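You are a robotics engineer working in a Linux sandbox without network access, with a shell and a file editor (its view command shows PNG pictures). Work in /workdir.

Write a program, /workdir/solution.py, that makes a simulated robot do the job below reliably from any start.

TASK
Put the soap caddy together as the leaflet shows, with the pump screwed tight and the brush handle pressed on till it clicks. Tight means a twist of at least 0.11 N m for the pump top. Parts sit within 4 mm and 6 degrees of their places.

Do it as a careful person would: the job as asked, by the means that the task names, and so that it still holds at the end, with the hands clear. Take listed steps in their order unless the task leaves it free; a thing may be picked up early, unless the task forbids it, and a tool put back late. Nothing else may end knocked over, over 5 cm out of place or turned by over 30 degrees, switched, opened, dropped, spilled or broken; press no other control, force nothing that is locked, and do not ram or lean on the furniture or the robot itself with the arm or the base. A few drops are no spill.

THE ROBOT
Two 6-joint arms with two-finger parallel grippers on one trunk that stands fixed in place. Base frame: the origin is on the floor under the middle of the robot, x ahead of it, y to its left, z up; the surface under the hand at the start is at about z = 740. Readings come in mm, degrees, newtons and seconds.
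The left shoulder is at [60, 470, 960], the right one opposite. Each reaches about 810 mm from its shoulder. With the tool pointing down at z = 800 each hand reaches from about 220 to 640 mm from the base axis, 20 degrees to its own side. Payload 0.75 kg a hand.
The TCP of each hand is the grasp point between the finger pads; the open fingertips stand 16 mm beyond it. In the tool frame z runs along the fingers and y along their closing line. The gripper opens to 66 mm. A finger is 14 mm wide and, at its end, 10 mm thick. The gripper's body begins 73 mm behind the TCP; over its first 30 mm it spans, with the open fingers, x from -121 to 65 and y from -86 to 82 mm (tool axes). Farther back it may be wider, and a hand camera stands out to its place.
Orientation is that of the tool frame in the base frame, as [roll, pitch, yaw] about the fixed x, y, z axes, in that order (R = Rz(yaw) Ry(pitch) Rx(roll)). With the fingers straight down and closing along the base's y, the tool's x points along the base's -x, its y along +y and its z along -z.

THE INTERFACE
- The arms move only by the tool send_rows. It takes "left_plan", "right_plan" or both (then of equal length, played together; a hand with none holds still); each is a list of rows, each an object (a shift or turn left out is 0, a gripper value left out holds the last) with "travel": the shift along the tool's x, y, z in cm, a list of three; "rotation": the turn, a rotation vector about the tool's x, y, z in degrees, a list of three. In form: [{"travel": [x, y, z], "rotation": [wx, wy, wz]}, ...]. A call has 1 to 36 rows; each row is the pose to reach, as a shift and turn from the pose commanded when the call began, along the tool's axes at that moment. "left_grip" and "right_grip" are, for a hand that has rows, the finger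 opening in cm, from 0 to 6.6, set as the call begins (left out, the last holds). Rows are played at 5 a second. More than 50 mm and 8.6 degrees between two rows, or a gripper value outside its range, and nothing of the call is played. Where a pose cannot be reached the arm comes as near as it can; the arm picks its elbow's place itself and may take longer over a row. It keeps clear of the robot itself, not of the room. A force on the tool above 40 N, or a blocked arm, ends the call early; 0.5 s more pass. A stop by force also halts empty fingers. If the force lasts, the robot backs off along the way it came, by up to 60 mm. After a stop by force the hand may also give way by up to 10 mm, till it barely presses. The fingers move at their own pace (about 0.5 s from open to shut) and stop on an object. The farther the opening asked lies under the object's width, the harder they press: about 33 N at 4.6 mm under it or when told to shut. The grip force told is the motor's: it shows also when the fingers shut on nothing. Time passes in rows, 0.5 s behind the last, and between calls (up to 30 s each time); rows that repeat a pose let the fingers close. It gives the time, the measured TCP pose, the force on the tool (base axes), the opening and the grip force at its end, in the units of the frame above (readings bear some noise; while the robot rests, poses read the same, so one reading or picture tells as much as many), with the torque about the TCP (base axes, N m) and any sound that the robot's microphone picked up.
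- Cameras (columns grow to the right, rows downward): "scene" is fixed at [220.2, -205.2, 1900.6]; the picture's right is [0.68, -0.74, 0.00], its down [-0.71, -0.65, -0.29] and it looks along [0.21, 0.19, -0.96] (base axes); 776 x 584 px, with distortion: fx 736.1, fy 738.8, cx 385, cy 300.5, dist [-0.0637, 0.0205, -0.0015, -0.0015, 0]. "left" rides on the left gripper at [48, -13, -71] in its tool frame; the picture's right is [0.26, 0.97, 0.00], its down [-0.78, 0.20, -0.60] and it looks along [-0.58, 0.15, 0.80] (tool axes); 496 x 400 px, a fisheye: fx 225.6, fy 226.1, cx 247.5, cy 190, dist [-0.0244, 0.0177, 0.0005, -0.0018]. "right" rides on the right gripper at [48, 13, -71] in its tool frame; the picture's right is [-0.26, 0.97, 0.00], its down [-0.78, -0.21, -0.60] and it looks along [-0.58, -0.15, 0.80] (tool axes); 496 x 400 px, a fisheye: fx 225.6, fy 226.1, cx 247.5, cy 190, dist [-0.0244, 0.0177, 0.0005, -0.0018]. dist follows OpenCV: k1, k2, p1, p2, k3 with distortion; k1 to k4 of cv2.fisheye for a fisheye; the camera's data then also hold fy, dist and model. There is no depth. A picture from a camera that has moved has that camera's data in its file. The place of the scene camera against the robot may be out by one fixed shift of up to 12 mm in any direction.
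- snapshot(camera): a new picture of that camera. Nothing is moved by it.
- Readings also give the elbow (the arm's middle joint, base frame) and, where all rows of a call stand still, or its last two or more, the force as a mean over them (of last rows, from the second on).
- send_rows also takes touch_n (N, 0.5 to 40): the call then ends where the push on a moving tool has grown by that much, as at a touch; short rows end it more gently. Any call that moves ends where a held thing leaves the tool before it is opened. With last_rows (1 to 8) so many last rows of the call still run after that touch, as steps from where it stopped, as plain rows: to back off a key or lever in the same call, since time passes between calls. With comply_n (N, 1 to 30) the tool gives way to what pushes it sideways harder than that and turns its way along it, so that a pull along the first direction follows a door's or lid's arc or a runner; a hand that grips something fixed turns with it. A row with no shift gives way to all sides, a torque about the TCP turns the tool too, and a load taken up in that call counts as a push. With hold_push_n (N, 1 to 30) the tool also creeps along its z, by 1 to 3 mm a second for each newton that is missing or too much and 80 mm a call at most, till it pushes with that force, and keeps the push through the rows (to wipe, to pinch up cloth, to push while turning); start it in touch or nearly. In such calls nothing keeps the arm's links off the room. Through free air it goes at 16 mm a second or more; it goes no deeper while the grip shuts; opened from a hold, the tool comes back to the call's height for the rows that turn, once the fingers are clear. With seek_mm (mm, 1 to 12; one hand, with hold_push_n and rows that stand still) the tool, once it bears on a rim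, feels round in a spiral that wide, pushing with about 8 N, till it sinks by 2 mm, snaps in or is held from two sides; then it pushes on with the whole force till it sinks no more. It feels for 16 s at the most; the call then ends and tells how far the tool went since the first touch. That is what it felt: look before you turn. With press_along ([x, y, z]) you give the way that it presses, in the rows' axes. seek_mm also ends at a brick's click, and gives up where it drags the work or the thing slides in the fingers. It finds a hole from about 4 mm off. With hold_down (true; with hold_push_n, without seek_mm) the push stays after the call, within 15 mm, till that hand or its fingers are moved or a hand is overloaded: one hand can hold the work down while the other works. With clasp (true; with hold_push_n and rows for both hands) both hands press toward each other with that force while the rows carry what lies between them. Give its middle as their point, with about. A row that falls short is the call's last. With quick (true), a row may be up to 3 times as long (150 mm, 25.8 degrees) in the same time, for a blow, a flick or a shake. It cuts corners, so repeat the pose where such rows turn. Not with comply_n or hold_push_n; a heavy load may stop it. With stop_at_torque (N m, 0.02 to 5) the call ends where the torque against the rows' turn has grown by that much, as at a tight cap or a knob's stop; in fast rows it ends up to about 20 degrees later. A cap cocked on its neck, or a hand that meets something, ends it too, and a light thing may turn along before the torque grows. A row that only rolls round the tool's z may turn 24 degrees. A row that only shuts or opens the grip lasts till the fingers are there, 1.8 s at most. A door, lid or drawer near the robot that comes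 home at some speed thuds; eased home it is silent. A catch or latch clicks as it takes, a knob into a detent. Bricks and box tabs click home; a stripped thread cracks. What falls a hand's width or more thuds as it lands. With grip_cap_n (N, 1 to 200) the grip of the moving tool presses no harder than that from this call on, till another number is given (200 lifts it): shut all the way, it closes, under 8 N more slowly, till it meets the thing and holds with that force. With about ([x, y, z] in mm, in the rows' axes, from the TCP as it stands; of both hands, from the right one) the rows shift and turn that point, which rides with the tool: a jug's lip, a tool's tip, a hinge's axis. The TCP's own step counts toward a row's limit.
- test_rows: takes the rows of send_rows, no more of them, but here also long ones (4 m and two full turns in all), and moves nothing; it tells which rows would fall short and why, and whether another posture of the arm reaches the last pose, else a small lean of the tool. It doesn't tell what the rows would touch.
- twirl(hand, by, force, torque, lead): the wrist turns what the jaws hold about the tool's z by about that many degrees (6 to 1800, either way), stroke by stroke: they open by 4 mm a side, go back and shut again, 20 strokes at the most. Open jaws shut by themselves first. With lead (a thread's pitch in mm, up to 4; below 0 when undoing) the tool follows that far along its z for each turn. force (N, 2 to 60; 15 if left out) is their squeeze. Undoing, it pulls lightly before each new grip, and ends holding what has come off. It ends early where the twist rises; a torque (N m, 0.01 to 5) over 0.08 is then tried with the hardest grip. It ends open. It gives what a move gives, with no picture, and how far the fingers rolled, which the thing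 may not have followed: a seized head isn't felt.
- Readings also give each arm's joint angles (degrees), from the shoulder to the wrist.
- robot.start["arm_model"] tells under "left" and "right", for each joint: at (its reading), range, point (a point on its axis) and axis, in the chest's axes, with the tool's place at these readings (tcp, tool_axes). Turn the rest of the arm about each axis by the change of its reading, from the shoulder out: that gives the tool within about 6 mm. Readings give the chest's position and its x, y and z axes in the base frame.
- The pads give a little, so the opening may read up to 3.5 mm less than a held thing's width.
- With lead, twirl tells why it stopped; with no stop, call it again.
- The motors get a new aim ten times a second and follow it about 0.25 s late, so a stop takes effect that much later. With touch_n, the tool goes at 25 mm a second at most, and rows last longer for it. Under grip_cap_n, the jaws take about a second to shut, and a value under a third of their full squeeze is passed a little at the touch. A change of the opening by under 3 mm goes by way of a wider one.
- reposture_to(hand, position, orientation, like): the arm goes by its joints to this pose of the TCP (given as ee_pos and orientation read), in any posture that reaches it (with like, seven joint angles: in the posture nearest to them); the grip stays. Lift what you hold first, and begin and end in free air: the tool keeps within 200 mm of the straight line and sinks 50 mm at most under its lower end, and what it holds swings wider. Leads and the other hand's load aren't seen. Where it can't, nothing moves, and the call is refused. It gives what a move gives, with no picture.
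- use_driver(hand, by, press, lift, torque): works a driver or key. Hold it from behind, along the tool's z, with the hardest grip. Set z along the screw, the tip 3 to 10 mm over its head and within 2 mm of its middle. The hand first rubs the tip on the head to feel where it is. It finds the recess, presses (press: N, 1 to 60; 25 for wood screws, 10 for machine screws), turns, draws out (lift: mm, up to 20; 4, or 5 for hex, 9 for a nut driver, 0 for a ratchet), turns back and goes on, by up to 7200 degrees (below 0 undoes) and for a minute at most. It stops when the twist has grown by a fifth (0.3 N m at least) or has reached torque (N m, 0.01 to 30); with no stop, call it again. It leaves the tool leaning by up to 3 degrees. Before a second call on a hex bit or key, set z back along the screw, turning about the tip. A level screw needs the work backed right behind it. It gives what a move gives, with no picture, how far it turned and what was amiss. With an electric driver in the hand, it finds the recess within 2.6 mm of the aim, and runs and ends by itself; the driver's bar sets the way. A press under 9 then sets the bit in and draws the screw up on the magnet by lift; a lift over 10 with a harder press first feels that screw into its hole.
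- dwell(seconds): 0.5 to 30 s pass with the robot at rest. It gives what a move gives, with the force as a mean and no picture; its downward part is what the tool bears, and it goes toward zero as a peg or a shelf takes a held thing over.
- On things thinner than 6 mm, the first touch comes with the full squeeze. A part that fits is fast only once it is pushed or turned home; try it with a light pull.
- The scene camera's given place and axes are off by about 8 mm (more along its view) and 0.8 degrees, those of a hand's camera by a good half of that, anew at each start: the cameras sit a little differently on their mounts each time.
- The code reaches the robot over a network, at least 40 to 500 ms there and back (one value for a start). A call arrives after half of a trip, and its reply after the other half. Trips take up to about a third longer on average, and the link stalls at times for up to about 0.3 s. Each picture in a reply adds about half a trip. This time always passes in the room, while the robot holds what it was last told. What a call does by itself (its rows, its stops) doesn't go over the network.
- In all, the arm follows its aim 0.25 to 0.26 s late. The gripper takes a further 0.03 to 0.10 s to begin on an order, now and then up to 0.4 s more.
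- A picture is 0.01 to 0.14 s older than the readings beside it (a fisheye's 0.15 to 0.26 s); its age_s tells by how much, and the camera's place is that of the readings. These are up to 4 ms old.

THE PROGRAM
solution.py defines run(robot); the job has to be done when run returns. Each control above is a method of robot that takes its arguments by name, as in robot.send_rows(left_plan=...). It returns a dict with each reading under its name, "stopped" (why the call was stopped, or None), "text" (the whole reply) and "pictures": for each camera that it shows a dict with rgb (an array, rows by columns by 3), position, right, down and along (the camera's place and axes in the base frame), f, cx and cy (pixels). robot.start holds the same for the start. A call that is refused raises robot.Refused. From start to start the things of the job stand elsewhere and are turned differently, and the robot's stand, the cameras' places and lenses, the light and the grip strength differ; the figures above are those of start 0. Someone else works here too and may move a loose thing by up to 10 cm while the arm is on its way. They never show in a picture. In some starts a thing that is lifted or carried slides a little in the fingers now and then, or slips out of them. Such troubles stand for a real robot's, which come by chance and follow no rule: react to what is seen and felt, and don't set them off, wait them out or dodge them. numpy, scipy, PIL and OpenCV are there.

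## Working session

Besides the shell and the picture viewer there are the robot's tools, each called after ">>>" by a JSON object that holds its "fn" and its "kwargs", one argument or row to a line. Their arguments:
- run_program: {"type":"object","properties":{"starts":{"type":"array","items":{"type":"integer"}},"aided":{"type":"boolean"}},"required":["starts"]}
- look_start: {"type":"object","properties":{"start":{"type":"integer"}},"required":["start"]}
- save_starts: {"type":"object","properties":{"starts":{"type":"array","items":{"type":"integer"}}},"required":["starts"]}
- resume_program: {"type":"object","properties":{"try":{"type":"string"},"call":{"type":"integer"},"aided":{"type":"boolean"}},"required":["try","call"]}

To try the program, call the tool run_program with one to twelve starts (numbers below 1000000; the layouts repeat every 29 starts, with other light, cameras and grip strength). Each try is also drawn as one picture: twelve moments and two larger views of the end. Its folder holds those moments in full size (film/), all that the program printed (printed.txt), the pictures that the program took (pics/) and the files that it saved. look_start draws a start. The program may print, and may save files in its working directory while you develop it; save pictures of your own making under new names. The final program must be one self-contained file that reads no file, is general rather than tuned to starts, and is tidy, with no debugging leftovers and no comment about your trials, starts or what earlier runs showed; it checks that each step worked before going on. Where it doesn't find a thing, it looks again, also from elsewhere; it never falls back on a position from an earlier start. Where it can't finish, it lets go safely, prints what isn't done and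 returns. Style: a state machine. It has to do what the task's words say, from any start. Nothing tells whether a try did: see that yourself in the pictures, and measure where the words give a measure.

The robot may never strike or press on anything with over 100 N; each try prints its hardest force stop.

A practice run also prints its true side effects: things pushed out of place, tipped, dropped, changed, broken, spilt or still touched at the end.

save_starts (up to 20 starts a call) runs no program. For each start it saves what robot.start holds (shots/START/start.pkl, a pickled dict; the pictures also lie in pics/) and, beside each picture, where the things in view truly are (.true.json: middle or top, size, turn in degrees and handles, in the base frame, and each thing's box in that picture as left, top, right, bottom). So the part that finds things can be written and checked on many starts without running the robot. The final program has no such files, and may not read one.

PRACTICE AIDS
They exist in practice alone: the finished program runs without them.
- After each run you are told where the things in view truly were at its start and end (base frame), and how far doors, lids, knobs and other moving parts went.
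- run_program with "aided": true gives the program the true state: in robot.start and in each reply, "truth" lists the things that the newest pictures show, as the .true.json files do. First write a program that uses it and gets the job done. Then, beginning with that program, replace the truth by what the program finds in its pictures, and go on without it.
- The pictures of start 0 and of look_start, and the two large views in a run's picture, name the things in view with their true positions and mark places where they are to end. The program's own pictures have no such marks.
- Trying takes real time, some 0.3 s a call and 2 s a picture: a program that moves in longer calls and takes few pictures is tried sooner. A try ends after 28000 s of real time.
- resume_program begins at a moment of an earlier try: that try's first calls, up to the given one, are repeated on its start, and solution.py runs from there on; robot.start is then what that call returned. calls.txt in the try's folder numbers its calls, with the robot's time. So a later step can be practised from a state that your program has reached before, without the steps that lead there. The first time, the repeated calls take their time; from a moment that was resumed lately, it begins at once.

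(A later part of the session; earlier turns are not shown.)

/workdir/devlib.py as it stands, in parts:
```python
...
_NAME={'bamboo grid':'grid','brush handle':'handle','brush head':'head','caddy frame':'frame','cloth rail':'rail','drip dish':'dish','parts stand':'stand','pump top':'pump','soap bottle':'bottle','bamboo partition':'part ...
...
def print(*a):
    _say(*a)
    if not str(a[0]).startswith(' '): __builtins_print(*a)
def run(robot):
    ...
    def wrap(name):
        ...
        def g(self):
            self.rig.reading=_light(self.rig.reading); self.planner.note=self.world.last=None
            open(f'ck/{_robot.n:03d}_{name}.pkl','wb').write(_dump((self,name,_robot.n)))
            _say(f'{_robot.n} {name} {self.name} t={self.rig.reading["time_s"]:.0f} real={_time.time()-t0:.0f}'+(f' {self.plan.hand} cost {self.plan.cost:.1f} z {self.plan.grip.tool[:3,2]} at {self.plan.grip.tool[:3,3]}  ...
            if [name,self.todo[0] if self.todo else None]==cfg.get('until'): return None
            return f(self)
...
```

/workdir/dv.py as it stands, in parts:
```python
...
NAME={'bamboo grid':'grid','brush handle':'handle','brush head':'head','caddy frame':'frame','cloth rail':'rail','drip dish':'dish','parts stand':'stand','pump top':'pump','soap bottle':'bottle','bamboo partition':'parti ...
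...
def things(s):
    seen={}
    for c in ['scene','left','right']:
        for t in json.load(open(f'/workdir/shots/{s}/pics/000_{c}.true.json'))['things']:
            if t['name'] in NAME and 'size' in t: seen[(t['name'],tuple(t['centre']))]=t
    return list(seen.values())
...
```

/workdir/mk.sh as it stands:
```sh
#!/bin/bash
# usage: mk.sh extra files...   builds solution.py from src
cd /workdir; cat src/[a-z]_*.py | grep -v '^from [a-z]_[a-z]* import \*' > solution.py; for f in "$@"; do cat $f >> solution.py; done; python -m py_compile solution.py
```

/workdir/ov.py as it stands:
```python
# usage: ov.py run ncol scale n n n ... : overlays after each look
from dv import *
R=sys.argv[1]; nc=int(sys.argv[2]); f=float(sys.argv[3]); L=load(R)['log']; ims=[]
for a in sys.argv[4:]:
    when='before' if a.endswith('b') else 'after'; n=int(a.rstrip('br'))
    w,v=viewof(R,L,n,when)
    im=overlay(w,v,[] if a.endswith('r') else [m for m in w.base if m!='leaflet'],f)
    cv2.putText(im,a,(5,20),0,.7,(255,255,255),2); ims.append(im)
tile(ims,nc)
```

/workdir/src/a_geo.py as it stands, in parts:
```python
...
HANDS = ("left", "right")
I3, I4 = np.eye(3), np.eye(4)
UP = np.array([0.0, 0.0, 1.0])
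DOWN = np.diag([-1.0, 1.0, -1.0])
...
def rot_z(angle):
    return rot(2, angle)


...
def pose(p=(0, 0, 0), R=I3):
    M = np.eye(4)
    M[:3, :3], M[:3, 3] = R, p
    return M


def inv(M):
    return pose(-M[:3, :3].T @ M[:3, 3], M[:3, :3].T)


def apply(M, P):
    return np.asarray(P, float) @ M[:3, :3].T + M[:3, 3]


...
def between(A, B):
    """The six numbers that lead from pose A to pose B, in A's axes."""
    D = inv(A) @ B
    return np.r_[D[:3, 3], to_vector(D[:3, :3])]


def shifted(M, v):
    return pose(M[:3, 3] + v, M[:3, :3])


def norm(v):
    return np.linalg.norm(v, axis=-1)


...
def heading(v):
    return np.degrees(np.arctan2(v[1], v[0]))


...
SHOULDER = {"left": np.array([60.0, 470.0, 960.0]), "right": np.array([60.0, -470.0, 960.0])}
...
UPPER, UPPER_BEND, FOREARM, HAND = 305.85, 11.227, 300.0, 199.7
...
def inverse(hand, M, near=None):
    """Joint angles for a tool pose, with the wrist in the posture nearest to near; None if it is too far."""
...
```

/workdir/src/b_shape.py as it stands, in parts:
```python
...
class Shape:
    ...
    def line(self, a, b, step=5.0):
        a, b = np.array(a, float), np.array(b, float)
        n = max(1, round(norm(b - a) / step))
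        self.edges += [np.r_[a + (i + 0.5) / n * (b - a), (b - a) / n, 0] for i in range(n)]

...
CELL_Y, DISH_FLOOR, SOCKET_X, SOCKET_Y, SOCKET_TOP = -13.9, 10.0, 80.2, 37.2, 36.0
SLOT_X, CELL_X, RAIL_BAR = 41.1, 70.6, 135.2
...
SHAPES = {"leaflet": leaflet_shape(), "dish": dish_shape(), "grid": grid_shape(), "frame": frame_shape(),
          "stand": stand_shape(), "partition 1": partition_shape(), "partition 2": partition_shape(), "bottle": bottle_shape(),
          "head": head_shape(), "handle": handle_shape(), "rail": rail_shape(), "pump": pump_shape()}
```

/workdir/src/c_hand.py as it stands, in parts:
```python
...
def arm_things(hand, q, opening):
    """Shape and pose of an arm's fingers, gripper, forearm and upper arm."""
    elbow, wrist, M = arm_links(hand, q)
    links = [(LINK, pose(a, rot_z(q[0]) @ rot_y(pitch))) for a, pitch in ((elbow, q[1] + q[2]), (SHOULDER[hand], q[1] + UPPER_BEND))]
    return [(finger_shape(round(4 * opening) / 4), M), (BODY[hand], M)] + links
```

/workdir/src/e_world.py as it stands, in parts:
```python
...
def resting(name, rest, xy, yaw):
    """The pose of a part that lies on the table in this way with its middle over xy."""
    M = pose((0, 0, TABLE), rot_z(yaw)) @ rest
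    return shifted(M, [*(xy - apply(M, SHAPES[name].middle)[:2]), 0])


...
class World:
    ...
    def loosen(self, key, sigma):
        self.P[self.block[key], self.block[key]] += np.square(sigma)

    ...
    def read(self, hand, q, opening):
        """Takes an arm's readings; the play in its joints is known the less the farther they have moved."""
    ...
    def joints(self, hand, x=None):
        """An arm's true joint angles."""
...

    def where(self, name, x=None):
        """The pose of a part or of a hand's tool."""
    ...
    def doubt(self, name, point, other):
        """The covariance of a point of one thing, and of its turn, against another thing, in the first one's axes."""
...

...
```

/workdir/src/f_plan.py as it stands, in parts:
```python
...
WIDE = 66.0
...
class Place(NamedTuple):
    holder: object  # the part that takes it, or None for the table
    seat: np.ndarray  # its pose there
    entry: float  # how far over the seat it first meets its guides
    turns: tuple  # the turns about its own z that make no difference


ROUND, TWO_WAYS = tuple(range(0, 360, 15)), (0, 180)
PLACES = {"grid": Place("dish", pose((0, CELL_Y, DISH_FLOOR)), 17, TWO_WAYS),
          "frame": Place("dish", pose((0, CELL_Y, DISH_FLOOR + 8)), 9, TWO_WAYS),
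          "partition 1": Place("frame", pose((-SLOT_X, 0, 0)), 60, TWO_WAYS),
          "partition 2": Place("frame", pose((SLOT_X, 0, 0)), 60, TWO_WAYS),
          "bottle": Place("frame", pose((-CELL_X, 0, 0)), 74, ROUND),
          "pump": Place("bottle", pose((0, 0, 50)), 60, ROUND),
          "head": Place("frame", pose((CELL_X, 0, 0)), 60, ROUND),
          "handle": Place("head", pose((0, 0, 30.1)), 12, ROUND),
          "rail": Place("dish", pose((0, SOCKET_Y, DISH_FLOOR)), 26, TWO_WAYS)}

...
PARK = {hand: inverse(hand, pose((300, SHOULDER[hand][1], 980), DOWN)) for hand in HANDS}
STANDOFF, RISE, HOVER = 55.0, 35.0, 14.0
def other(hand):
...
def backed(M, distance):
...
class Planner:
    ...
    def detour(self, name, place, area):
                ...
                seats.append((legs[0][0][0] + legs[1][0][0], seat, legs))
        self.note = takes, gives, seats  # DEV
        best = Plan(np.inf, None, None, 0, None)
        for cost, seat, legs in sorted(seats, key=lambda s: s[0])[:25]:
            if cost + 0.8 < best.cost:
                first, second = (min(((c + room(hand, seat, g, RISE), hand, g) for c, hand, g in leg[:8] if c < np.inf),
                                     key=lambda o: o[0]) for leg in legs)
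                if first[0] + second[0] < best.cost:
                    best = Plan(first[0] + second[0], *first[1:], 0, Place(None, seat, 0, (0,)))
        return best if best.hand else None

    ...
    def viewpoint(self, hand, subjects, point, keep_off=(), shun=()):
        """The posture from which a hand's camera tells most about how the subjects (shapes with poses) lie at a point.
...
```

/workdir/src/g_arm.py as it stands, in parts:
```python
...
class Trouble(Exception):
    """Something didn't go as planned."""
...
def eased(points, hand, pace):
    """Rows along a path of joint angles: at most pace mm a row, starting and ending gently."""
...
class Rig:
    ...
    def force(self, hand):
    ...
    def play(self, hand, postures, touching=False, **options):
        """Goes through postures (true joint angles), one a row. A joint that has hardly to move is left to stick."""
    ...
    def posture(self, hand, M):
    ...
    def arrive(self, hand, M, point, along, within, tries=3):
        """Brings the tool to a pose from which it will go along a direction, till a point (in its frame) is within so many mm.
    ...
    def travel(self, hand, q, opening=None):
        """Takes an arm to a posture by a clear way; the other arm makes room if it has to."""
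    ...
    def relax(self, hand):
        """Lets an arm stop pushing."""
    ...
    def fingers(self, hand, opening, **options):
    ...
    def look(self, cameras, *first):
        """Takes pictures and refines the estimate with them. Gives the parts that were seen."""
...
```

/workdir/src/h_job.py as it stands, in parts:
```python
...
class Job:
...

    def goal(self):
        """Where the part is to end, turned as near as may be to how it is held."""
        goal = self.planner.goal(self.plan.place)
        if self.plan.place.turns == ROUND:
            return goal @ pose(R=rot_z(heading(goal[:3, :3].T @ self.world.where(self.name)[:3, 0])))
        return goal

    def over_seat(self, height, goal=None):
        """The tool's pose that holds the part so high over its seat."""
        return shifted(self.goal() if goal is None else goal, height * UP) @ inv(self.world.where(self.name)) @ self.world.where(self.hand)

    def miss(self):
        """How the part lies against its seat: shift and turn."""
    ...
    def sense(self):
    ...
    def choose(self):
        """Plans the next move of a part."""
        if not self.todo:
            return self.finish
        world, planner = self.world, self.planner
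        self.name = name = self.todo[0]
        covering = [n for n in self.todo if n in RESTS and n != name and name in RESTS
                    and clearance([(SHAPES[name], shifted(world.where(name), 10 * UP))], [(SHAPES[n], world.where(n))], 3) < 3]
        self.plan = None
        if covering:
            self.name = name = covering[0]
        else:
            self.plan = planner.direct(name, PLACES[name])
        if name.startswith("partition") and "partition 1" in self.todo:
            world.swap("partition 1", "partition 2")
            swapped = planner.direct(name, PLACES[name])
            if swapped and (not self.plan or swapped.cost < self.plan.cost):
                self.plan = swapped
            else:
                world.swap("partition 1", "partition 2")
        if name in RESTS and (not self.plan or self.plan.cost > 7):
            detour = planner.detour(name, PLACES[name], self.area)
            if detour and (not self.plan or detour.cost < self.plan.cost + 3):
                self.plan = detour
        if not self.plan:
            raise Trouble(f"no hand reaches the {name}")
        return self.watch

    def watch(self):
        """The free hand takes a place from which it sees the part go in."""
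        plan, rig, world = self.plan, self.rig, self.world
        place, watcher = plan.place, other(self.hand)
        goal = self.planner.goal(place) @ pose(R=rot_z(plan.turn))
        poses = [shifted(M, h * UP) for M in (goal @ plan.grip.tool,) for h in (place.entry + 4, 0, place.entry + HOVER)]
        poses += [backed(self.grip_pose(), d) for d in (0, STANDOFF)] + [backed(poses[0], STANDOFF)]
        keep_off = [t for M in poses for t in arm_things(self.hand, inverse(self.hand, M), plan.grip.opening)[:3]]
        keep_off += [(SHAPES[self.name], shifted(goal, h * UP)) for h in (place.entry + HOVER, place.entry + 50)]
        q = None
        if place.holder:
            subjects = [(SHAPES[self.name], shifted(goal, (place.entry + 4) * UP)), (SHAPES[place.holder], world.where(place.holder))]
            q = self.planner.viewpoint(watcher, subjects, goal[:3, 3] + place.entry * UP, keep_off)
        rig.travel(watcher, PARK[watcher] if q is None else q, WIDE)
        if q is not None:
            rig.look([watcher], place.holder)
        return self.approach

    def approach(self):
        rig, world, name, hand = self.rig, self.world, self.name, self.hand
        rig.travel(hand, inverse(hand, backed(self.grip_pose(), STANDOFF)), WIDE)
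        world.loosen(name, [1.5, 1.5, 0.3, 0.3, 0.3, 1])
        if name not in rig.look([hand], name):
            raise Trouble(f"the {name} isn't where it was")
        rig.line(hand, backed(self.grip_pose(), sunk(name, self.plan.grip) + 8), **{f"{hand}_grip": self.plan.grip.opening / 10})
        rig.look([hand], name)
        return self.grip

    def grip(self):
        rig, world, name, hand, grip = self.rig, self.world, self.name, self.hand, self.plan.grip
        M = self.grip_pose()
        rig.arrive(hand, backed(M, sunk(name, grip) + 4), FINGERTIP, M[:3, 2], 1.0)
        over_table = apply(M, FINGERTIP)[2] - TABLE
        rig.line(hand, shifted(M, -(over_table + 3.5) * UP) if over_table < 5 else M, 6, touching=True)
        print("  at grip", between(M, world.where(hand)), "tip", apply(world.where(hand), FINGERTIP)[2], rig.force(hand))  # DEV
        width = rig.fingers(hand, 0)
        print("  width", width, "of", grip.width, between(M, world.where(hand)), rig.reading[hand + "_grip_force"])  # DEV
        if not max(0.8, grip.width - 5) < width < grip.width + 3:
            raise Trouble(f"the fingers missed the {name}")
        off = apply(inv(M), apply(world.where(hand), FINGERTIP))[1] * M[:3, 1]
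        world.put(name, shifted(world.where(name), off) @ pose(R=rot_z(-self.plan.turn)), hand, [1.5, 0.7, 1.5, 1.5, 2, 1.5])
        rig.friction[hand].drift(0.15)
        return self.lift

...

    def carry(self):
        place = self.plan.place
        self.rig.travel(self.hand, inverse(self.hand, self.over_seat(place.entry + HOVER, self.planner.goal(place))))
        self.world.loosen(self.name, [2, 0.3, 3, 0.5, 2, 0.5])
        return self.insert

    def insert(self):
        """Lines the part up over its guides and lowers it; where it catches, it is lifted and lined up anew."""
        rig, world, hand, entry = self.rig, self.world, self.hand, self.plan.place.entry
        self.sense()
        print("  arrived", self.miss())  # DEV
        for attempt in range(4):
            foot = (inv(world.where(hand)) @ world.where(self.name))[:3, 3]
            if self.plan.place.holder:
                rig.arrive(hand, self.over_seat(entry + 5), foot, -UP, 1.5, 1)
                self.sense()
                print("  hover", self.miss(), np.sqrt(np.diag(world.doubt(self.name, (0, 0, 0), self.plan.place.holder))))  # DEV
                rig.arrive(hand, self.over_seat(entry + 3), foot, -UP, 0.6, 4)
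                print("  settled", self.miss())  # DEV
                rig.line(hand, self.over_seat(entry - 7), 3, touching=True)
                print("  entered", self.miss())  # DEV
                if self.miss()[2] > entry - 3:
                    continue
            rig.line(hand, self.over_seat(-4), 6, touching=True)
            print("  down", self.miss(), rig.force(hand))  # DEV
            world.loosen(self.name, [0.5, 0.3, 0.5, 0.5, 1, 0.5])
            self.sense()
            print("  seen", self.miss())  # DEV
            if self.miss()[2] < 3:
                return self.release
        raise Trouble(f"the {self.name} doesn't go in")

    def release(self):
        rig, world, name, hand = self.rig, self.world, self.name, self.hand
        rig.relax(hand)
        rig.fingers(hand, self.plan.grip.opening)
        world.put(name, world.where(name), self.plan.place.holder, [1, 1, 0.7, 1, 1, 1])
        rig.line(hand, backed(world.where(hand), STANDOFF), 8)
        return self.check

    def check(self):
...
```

View /workdir/v/a.png

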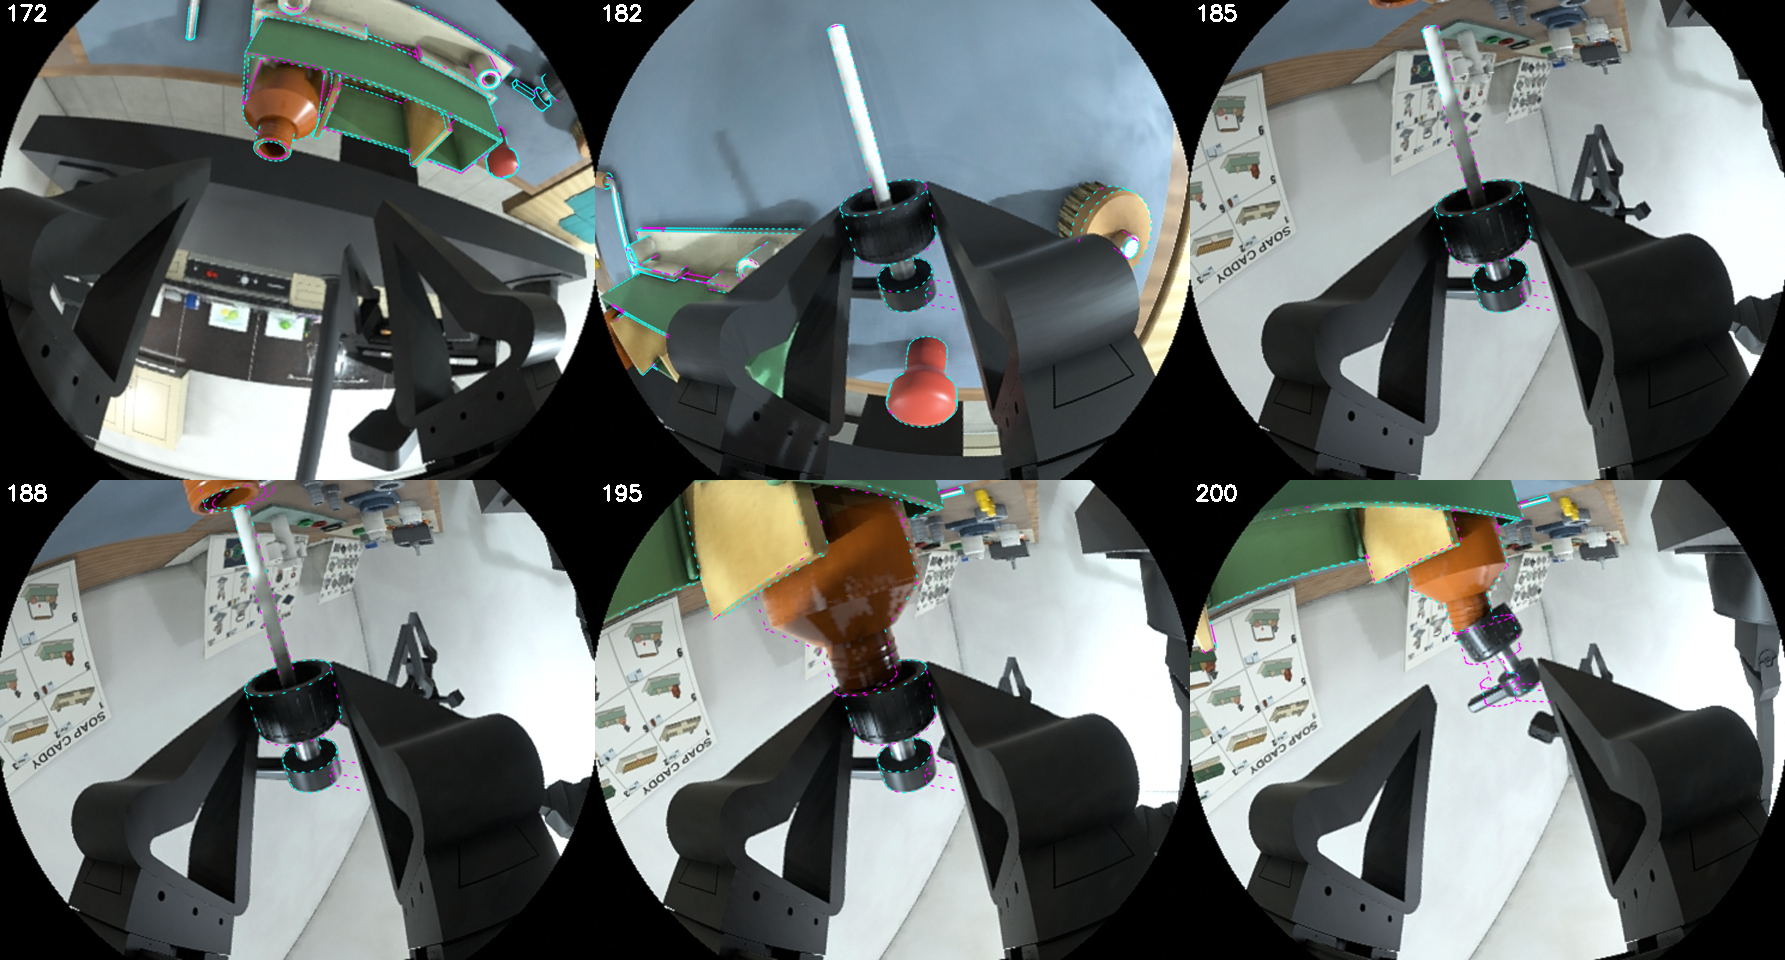

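```bash
cd /workdir && python - <<'E'
import re
p='src/f_plan.py'; s=open(p).read()
s=s.replace('''    entry: float  # how far over the seat it first meets its guides
    turns: tuple  # the turns about its own z that make no difference
''','''    gates: tuple  # the heights over the seat at which it meets its guides
    turns: tuple  # the turns about its own z that make no difference

    @property
    def entry(self):
        return max(self.gates, default=0)
''')
s=s.replace('DISH_FLOOR)), 17,','DISH_FLOOR)), (17,),').replace('+ 8)), 9,','+ 8)), (9,),').replace('SLOT_X, 0, 0)), 60,','SLOT_X, 0, 0)), (60,),')
s=s.replace('(-CELL_X, 0, 0)), 74,','(-CELL_X, 0, 0)), (74,),').replace('pose((0, 0, 50)), 60,','pose((0, 0, 47)), (63, 6),').replace('(CELL_X, 0, 0)), 60,','(CELL_X, 0, 0)), (60,),')
s=s.replace('30.1)), 12,','30.1)), (12,),').replace('DISH_FLOOR)), 26,','DISH_FLOOR)), (26,),').replace('Place(None, seat, 0, (0,))','Place(None, seat, (), (0,))')
open(p,'w').write(s)
p='src/h_job.py'; s=open(p).read()
a=s.index('    def watch(self):'); b=s.index('    def approach(self):')
s=s[:a]+s[b:]
s=s.replace('''        return self.watch

    def approach''','''        return self.approach

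    def approach''')
s=s.replace('''    def goal(self):
        """Where the part is to end, turned as near as may be to how it is held."""
        goal = self.planner.goal(self.plan.place)
        if self.plan.place.turns == ROUND:
            return goal @ pose(R=rot_z(heading(goal[:3, :3].T @ self.world.where(self.name)[:3, 0])))
        return goal
''','''    def goal(self):
        """Where the part is to end, turned as near as may be to how it is held."""
        goal = self.planner.goal(self.plan.place)
        if self.plan.place.turns == ROUND:
            return goal @ pose(R=rot_z(heading(goal[:3, :3].T @ self.world.where(self.name)[:3, 0])))
        return goal

    def planned_goal(self):
        return self.planner.goal(self.plan.place) @ pose(R=rot_z(self.plan.turn if self.plan.place.turns == ROUND else 0))
''')
s=s.replace("@ pose(R=rot_z(-self.plan.turn)), hand,","@ pose(R=rot_z(-self.plan.turn if self.plan.place.turns == TWO_WAYS else 0)), hand,")
a=s.index('    def carry(self):'); b=s.index('    def release(self):')
s=s[:a]+'''    def carry(self):
        self.rig.travel(self.hand, inverse(self.hand, self.over_seat(self.plan.place.entry + HOVER, self.planned_goal())))
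        self.world.loosen(self.name, [2, 0.3, 3, 0.5, 2, 0.5])
        return self.watch if self.plan.place.holder else self.insert

    def watch(self):
        """The free hand takes a place from which it sees the part go in."""
        world, place, hand, watcher = self.world, self.plan.place, self.hand, other(self.hand)
        poses = [self.over_seat(h) for h in (*place.gates, 0, place.entry + HOVER)] + [backed(self.over_seat(0), STANDOFF)]
        keep_off = [t for M in poses for t in arm_things(hand, self.rig.posture(hand, M), self.plan.grip.opening)[:3]]
        keep_off.append((SHAPES[self.name], world.where(self.name)))
        subjects = [(SHAPES[self.name], shifted(self.goal(), (place.gates[-1] + 4) * UP)), (SHAPES[place.holder], world.where(place.holder))]
        q = self.planner.viewpoint(watcher, subjects, self.goal()[:3, 3] + place.entry * UP, keep_off)
        self.rig.travel(watcher, PARK[watcher] if q is None else q, WIDE)
        return self.insert

    def insert(self):
        """Lines the part up over each of its guides and lowers it; where it catches, it is lifted and lined up anew."""
        rig, world, hand, place = self.rig, self.world, self.hand, self.plan.place
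        self.sense()
        print("  arrived", self.miss())  # DEV
        for gate in place.gates:
            for attempt in range(4):
                foot = apply(inv(world.where(hand)) @ world.where(self.name), (place.entry - gate) * UP)
                rig.arrive(hand, self.over_seat(gate + 5), foot, -UP, 1.5, 1)
                self.sense()
                print("  hover", self.miss(), np.sqrt(np.diag(world.doubt(self.name, (0, 0, 0), place.holder))))  # DEV
                rig.arrive(hand, self.over_seat(gate + 3), foot, -UP, 0.6, 4)
                print("  settled", self.miss())  # DEV
                rig.line(hand, self.over_seat(gate - 7), 3, touching=True)
                print("  entered", self.miss())  # DEV
                if self.miss()[2] < gate - 2:
                    break
            else:
                raise Trouble(f"the {self.name} doesn't go in")
        rig.line(hand, self.over_seat(-4), 6, touching=True)
        print("  down", self.miss(), rig.force(hand))  # DEV
        world.loosen(self.name, [0.5, 0.3, 0.5, 0.5, 1, 0.5])
        self.sense()
        print("  seen", self.miss())  # DEV
        return self.release

'''+s[b:]
open(p,'w').write(s)
s=open('devlib.py').read().replace("if name=='watch' else","if name=='approach' else"); open('devlib.py','w').write(s)
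E
./mk.sh devlib.py; python - <<'E'
import sys; sys.path.insert(0,'/workdir')
from dv import *
for s in range(29):
    t=[t for t in things(s) if NAME[t['name']]=='dish'][0]
    D=resting('dish',I4,np.array(t['centre'][:2]),t['yaw'])
    p=apply(D,(-CELL_X,CELL_Y,18+115+13))
    o=[]
    for h in HANDS:
        for dz in (0,45):
            w=p+[0,0,HAND+dz]-SHOULDER[h]; o.append(round(norm(w)))
    print(s,p.round(),o,end=' | ')
E
```

```text
0 [364.  78. 886.] [512, 524, 639, 649] | 1 [301. 159. 886.] [413, 429, 685, 695] | 2 [376. 156. 886.] [463, 478, 712, 721] | 3 [396. 124. 886.] [498, 511, 694, 703] | 4 [307. -31. 886.] [573, 584, 519, 532] | 5 [381. 103. 886.] [503, 517, 668, 678] | 6 [398. 164. 886.] [473, 487, 729, 738] | 7 [379. 141. 886.] [476, 489, 701, 710] | 8 [305. 223. 886.] [370, 387, 746, 755] | 9 [295. 138. 886.] [425, 441, 664, 674] | 10 [342.  31. 886.] [536, 549, 589, 600] | 11 [353. 127. 886.] [468, 482, 677, 687] | 12 [405. 130. 886.] [501, 514, 703, 713] | 13 [ 356. -160.  886.] [707, 717, 447, 462] | 14 [360. -26. 886.] [594, 605, 550, 562] | 15 [297.  63. 886.] [487, 500, 597, 608] | 16 [337.  73. 886.] [500, 514, 622, 633] | 17 [355.  69. 886.] [514, 527, 627, 638] | 18 [348.  69. 886.] [510, 523, 624, 634] | 19 [353. 167. 886.] [440, 455, 712, 722] | 20 [408. 100. 886.] [524, 536, 679, 689] | 21 [408. -10. 886.] [606, 617, 590, 601] | 22 [296.  57. 886.] [492, 506, 591, 602] | 23 [308.  46. 886.] [508, 521, 586, 597] | 24 [341. 175. 886.] [427, 442, 715, 724] | 25 [320. 143. 886.] [436, 451, 678, 687] | 26 [310. 167. 886.] [412, 428, 696, 705] | 27 [362.  75. 886.] [513, 525, 635, 646] | 28 [359. 123. 886.] [475, 489, 676, 686] | 
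```

>>> {"fn": "resume_program", "kwargs": {
  "try": "018_start8",
  "call": 169,
  "aided": true
}}

```text
start 8: the program ran to its end; ended at 525 s after 37 calls; force stops 0; side effects: none; picture: runs/020_start8/film.png
truly, at the start (base frame, mm): drip dish middle [321.0, 153.0, 758.0], turned -88.0 degrees; bamboo grid middle [500.0, 186.0, 744.0], turned -19.0 degrees; caddy frame middle [553.0, 380.0, 770.0], turned 68.0 degrees; bamboo partition middle [572.0, -37.0, 785.0], turned -98.0 degrees; bamboo partition middle [566.0, -82.0, 785.0], turned -98.0 degrees; soap bottle middle [460.0, 72.0, 795.0], turned -165.0 degrees; brush head middle [385.0, -110.0, 761.0], turned -102.0 degrees; cloth rail middle [374.0, 393.0, 747.0], turned -99.0 degrees; pump top middle [410.0, 10.0, 756.0], turned -38.0 degrees; brush handle middle [289.0, -18.0, 767.0], turned -117.0 degrees; parts stand middle [565.0, -87.0, 781.0], turned -98.0 degrees; teal mailer left inner wall middle [313.0, -306.0, 741.0], turned to 0.0 degrees (shut 90.0, open 0.0); hose nozzle middle [405.0, 540.0, 762.0], turned -90.0 degrees; teal mailer left wall top middle [313.0, -340.0, 741.0], turned to 0.0 degrees (shut 90.0, open 0.0); check valve middle [300.0, 517.0, 754.0], turned -90.0 degrees; teal mailer left outer wall middle [313.0, -375.0, 741.0], turned to -0.0 degrees (shut 90.0, open 0.0)
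truly, at the end (base frame, mm): drip dish middle [321.0, 153.0, 758.0], turned -88.0 degrees; bamboo grid middle [307.0, 153.0, 754.0], turned -88.0 degrees; caddy frame middle [307.0, 153.0, 788.0], turned -88.0 degrees; bamboo partition middle [309.0, 113.0, 795.0], turned -88.0 degrees; bamboo partition middle [306.0, 194.0, 795.0], turned -88.0 degrees; soap bottle middle [303.0, 222.0, 813.0], turned 166.0 degrees; brush head middle [385.0, -110.0, 761.0], turned -102.0 degrees; cloth rail middle [374.0, 393.0, 747.0], turned -99.0 degrees; pump top middle [313.0, 218.0, 856.0], turned 73.0 degrees; brush handle middle [289.0, -18.0, 767.0], turned -117.0 degrees; check valve middle [300.0, 517.0, 754.0], turned -90.0 degrees; hose nozzle middle [405.0, 540.0, 762.0], turned -90.0 degrees; check valve middle [300.0, 565.0, 754.0], turned -90.0 degrees; hose nozzle middle [405.0, 610.0, 762.0], turned -90.0 degrees; compression nut middle [310.0, 635.0, 751.0], turned -90.0 degrees; parts stand middle [567.0, -79.0, 781.0], turned -97.0 degrees
truly, parts that move: teal mailer left inner wall turns from 90 (shut) to 0 (open) degrees: 0 at the start, 0 to 0 on the way, 0 at the end; teal mailer left wall top turns from 90 (shut) to 0 (open) degrees: 0 at the start, 0 to 0 on the way, 0 at the end; teal mailer left outer wall turns from 90 (shut) to 0 (open) degrees: -0 at the start, -0 to -0 on the way, -0 at the end; teal mailer left back ear turns from 90 (shut) to 0 (open) degrees: 0 at the start, 0 to 0 on the way, 0 at the end; teal mailer left lid wing turns from 90 (shut) to 0 (open) degrees: 0 at the start, 0 to 0 on the way, 0 at the end; teal mailer back wall turns from 90 (shut) to 0 (open) degrees: -0 at the start, -0 to -0 on the way, -0 at the end
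calls 206 real 103
```

```bash
cd /workdir && cat runs/020_start8/trace.txt; python ov.py 020_start8 3 1.2 $(grep -o 'look [0-9]*' runs/020_start8/trace.txt | tail -6 | cut -d' ' -f2)
```

```text
169 choose bottle t=427 real=0
169 approach pump t=427 real=2 right cost 2.5 z [ 1.  -0.3 -0.2] at [-5.6  1.5 70.6] to bottle
   look 172 right 2.1s pump 0.94/1 dish 0.84/2 handle 0.96/2 frame 0.95/11 head 0.93/2 rail 0.97/1
   look 174 right 0.9s pump 0.93/0 dish 0.75/1 head 0.80/1 handle 0.96/1 frame 0.81/2
174 grip pump t=448 real=19
    arrive [-1.1  1.1  0.6] [ 0.9 -1.2  1.3  1.8 -2.3 -1.7]
    arrive [-0.4  1.  -0.3] [ 0.4  1.9 -3.8  3.   2.7 -1.4]
    arrive [-0.2  0.7 -0.5] [ 1.2  1.8 -2.4 -2.1  1.6  1.1]
  at grip [-0.7 -0.1  0.2 -0.1 -0.1  0.2] tip 746.0020294746673 [-1.8 -2.8  1.3]
  width 28.8 of 29.5 [ 1.6 -0.5  0.3  0.2  0.2  0.1] 33.0
179 lift pump t=459 real=25
   look 181 right 1.2s pump 0.91/4 dish 0.71/0 head 0.88/1 handle 0.98/1 frame 0.91/2
181 carry pump t=461 real=29
183 watch pump t=479 real=47
184 insert pump t=488 real=58
   look 185 right 0.3s pump 0.70/1 bottle -
   look 186 left 1.1s bottle 0.80/2 pump 0.65/2 dish 0.85/6 frame 0.69/4 rail 0.94/0
  arrived [ 1.9  5.6 76.8 -0.8 -0.  -0. ]
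    arrive [1.8 0.2 0.3] [  0.5   1.8  -2.1  11.8  -5.4 -11.7]
   look 188 right 0.4s pump 0.75/0 bottle 0.64/2
   look 189 left 0.9s pump 0.70/4 bottle 0.75/0 dish 0.86/1 frame 0.69/1 rail 0.97/0
  hover [ 1.5 -1.  69.   0.2 -0.1  0. ] [0.6 0.4 0.2 0.4 0.4 1.3]
    arrive [ 1.6 -0.8 -1.2] [-1.2  0.7  2.2 -7.6 -3.7  7.6]
    arrive [ 0.2 -0.5 -0.5] [  0.5   0.2  -1.2  13.9   1.3 -14.5]
  settled [-0.2 -0.1 65.5 -0.1  0.3  0. ]
  entered [ 0.4 -0.1 56.7 -0.2 -0.2 -0. ]
    arrive [-0.3 -0.   0.8] [ 1.  -0.6  0.3  6.1 -1.3 -5.1]
   look 194 right 0.9s pump 0.65/0 bottle 0.53/1 p1 0.80/3 frame 0.79/4
   look 195 left 1.0s pump 0.64/2 bottle 0.73/1 dish 0.87/0 frame 0.70/1 rail 0.95/0
  hover [-0.8  1.9  9.5  0.9  0.1 -0. ] [0.5 0.4 0.2 0.3 0.3 1.2]
    arrive [ 0.7 -0.5 -1.7] [-1.1  1.4  0.6 -6.7 -0.7  4.9]
    arrive [ 0.3 -0.5  0.2] [ -1.2  -1.    2.7 -11.2  -1.4  10.8]
  settled [-0.2 -0.3  9.2  0.  -0.2  0. ]
  entered [ 0.7 -0.1  3.3 -0.1 -0.2 -0. ]
  down [ 1.1 -1.  -0.5 -0.3 -0.2 -0. ] [-2.4 -4.6  3.2]
   look 200 right 1.3s pump 0.61/3 bottle 0.49/5 frame 0.93/1 p1 0.73/1
   look 201 left 1.6s pump 0.67/1 bottle 0.66/2 dish 0.86/1 frame 0.72/0 rail 0.95/0
  seen [ 0.5 -0.8  0.6  0.4  0.6 -0. ]
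201 release pump t=515 real=93
204 check pump t=524 real=99
   look 205 right 1.0s pump 0.53/1 bottle 0.74/1 frame 0.93/1 p1 0.80/1
   look 206 left 1.1s pump 0.57/3 bottle 0.67/0 dish 0.87/1 frame 0.70/1 rail 0.96/0
  placed pump [ 0.8 -0.5  0.4  0.4  0.6 -0. ]
206 choose pump t=524 real=103
```

View /workdir/v/a.png

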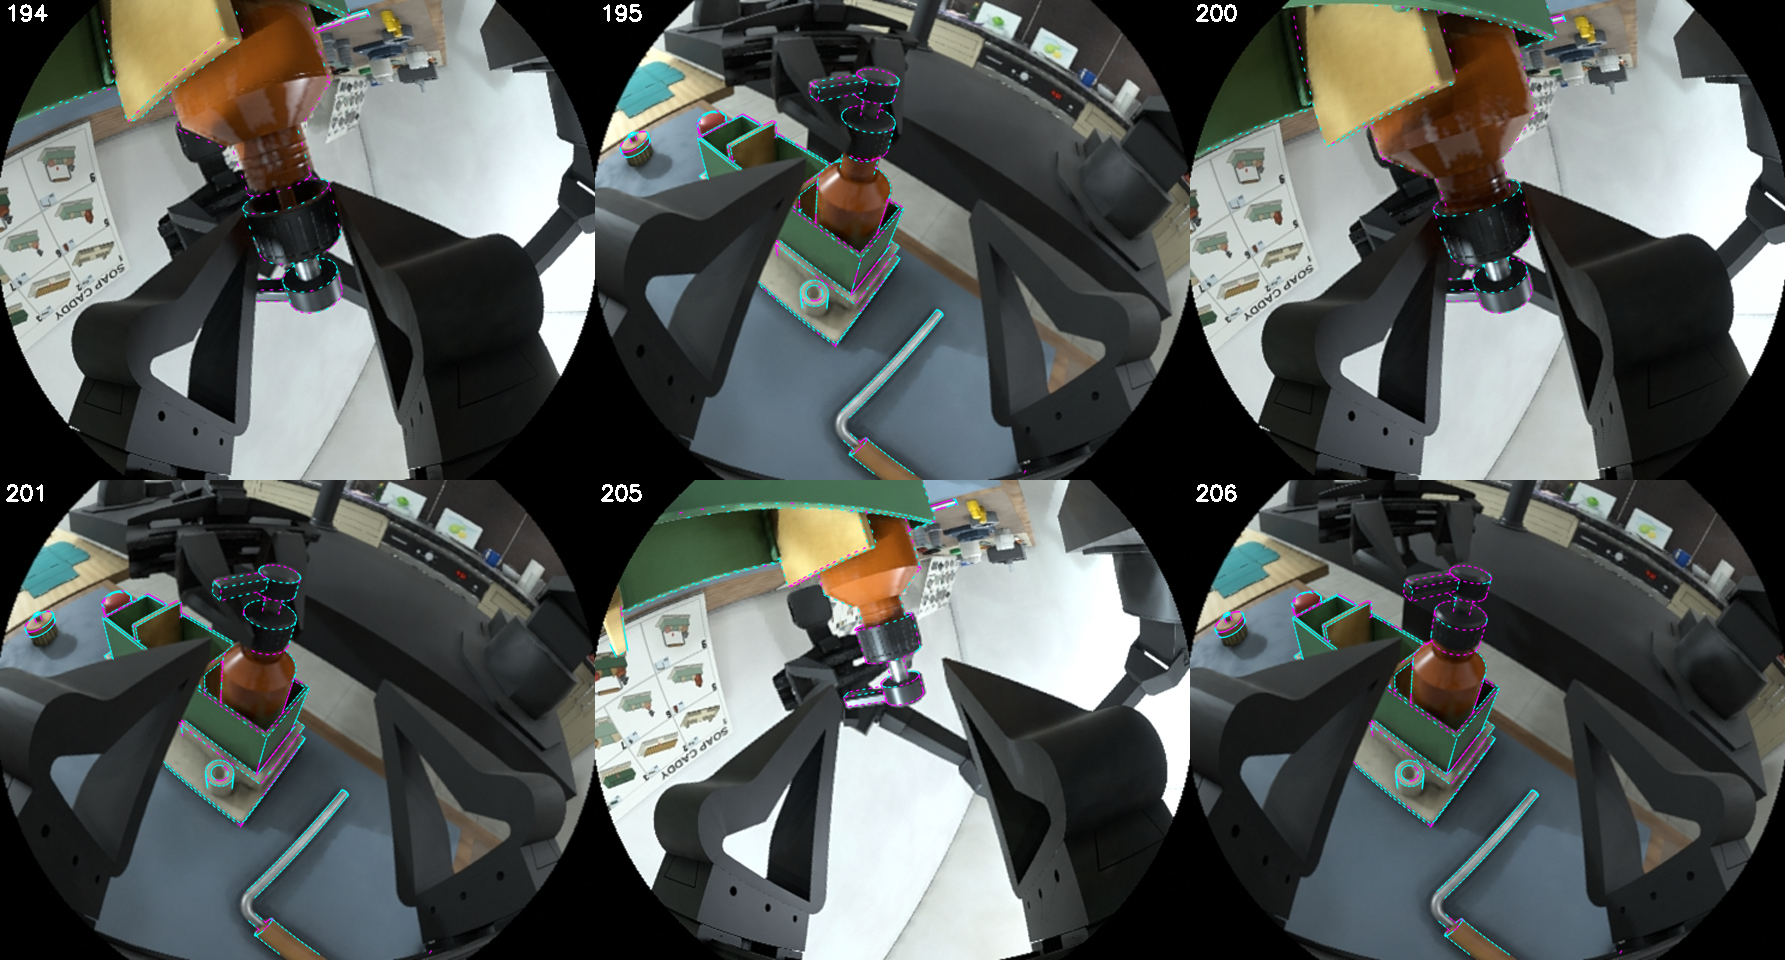

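```bash
cd /workdir && cat > e2.py <<'E'
def tr(job):
    r=job.rig.robot.snapshot(camera='left')
    return {_NAME[t['name']]:(t['centre'],t.get('yaw')) for t in r['truth'] if t['name'] in ('pump top','soap bottle') and 'centre' in t}
def exp2(job):
    rig,w=job.rig,job.world; h='left'
    rig.travel('right',PARK['right'])
    def gp():
        P=w.where('pump'); return P@pose((0,0,60.5+16.5),rot_z(90)@DOWN)
    qs=[inverse(h,backed(gp()@pose(R=rot_z(a)),STANDOFF)) for a in (0,180)]
    a=(0,180)[int(qs[1][5]<qs[0][5])]; print(' ',qs)
    G=lambda: gp()@pose(R=rot_z(a))
    rig.travel(h,inverse(h,backed(G(),STANDOFF)),WIDE)
    rig.look([h],'pump')
    M=G()
    for stroke in range(6):
        rig.line(h,backed(M,4),**{'left_grip':4.6})
        rig.arrive(h,M,np.zeros(3),-UP,0.8)
        print(' stroke',stroke,'width',rig.fingers(h,0),between(M,w.where(h)),rig.force(h),rig.reading['left_moment'],tr(job))
        q0=rig.posture(h,M); 
        for k in range(4):
            qs=[rig.posture(h,shifted(M,-2.5*UP))*[1,1,1,1,1,0]+np.r_[0,0,0,0,0,q0[5]+k*45+j*7.5] for j in range(1,7)]
            rig.play(h,np.array(qs),touching=True)
            print('  ',k,between(M@pose(R=rot_z(45*k+45)),w.where(h)),rig.force(h),rig.reading['left_moment'],'lag %.2f'%(rig.command[h][5]-w.q[h][5]),[l for l in rig.reading['text'].split('\n') if 'sound' in l or 'heard' in l],tr(job))
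        rig.relax(h); rig.fingers(h,46)
        M=shifted(M,(w.where(h)[2,3]-M[2,3])*UP)
        rig.line(h,backed(w.where(h),46))
        rig.play(h,eased([w.joints(h),w.joints(h)-np.r_[0,0,0,0,0,180]],h,30))
        print('  free',rig.force(h),rig.reading['left_moment'],'lag %.2f'%(rig.command[h][5]-w.q[h][5]))
E
./mk.sh devlib.py e2.py; echo '{"resume":"/workdir/runs/020_start8/ck/206_choose.pkl","state":"exp2"}' > dev.json; tail -2 runs/020_start8/calls.txt
```

```text
205 524.4 s snapshot
206 524.7 s snapshot
```

>>> {"fn": "resume_program", "kwargs": {
  "try": "020_start8",
  "call": 206,
  "aided": true
}}

```text
start 8: the program ran to its end; ended at 698 s after 102 calls; force stops 0; side effects: none; picture: runs/021_start8/film.png
truly, at the start (base frame, mm): drip dish middle [321.0, 153.0, 758.0], turned -88.0 degrees; bamboo grid middle [500.0, 186.0, 744.0], turned -19.0 degrees; caddy frame middle [553.0, 380.0, 770.0], turned 68.0 degrees; bamboo partition middle [572.0, -37.0, 785.0], turned -98.0 degrees; bamboo partition middle [566.0, -82.0, 785.0], turned -98.0 degrees; soap bottle middle [460.0, 72.0, 795.0], turned -165.0 degrees; brush head middle [385.0, -110.0, 761.0], turned -102.0 degrees; cloth rail middle [374.0, 393.0, 747.0], turned -99.0 degrees; pump top middle [410.0, 10.0, 756.0], turned -38.0 degrees; brush handle middle [289.0, -18.0, 767.0], turned -117.0 degrees; parts stand middle [565.0, -87.0, 781.0], turned -98.0 degrees; teal mailer left inner wall middle [313.0, -306.0, 741.0], turned to 0.0 degrees (shut 90.0, open 0.0); hose nozzle middle [405.0, 540.0, 762.0], turned -90.0 degrees; teal mailer left wall top middle [313.0, -340.0, 741.0], turned to 0.0 degrees (shut 90.0, open 0.0); check valve middle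 [300.0, 517.0, 754.0], turned -90.0 degrees; teal mailer left outer wall middle [313.0, -375.0, 741.0], turned to -0.0 degrees (shut 90.0, open 0.0)
truly, at the end (base frame, mm): drip dish middle [321.0, 153.0, 758.0], turned -88.0 degrees; bamboo grid middle [307.0, 154.0, 754.0], turned -89.0 degrees; caddy frame middle [306.0, 152.0, 788.0], turned -89.0 degrees; bamboo partition middle [307.0, 112.0, 795.0], turned -88.0 degrees; bamboo partition middle [305.0, 193.0, 795.0], turned -88.0 degrees; soap bottle middle [305.0, 222.0, 813.0], turned -116.0 degrees; brush head middle [385.0, -110.0, 761.0], turned -102.0 degrees; cloth rail middle [374.0, 393.0, 747.0], turned -99.0 degrees; pump top middle [315.0, 219.0, 849.0], turned 76.0 degrees; brush handle middle [289.0, -18.0, 767.0], turned -117.0 degrees; teal mailer middle [313.0, -500.0, 741.0], turned -90.0 degrees; teal mailer front wall middle [223.0, -500.0, 741.0], turned to 0.0 degrees (shut 90.0, open 0.0); teal mailer left outer wall middle [313.0, -375.0, 741.0], turned to -0.0 degrees (shut 90.0, open 0.0); teal mailer back wall middle [404.0, -500.0, 741.0], turned to -0.0 degrees (shut 90.0, open 0.0); teal mailer left front ear middle [224.0, -384.0, 741.0], turned to -0.0 degrees (shut 90.0, open 0.0); teal mailer left wall top middle [313.0, -340.0, 741.0], turned to 0.0 degrees (shut 90.0, open 0.0)
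truly, parts that move: teal mailer left inner wall turns from 90 (shut) to 0 (open) degrees: 0 at the start, 0 to 0 on the way, 0 at the end; teal mailer left wall top turns from 90 (shut) to 0 (open) degrees: 0 at the start, 0 to 0 on the way, 0 at the end; teal mailer left outer wall turns from 90 (shut) to 0 (open) degrees: -0 at the start, -0 to -0 on the way, -0 at the end; teal mailer left back ear turns from 90 (shut) to 0 (open) degrees: 0 at the start, 0 to 0 on the way, 0 at the end; teal mailer left lid wing turns from 90 (shut) to 0 (open) degrees: 0 at the start, 0 to 0 on the way, 0 at the end; teal mailer back wall turns from 90 (shut) to 0 (open) degrees: -0 at the start, -0 to -0 on the way, -0 at the end; teal mailer front wall turns from 90 (shut) to 0 (open) degrees: 0 at the start, 0 to 0 on the way, 0 at the end; teal mailer left front ear turns from 90 (shut) to 0 (open) degrees: -0 at the start, -0 to -0 on the way, -0 at the end
calls 308 real 144
```

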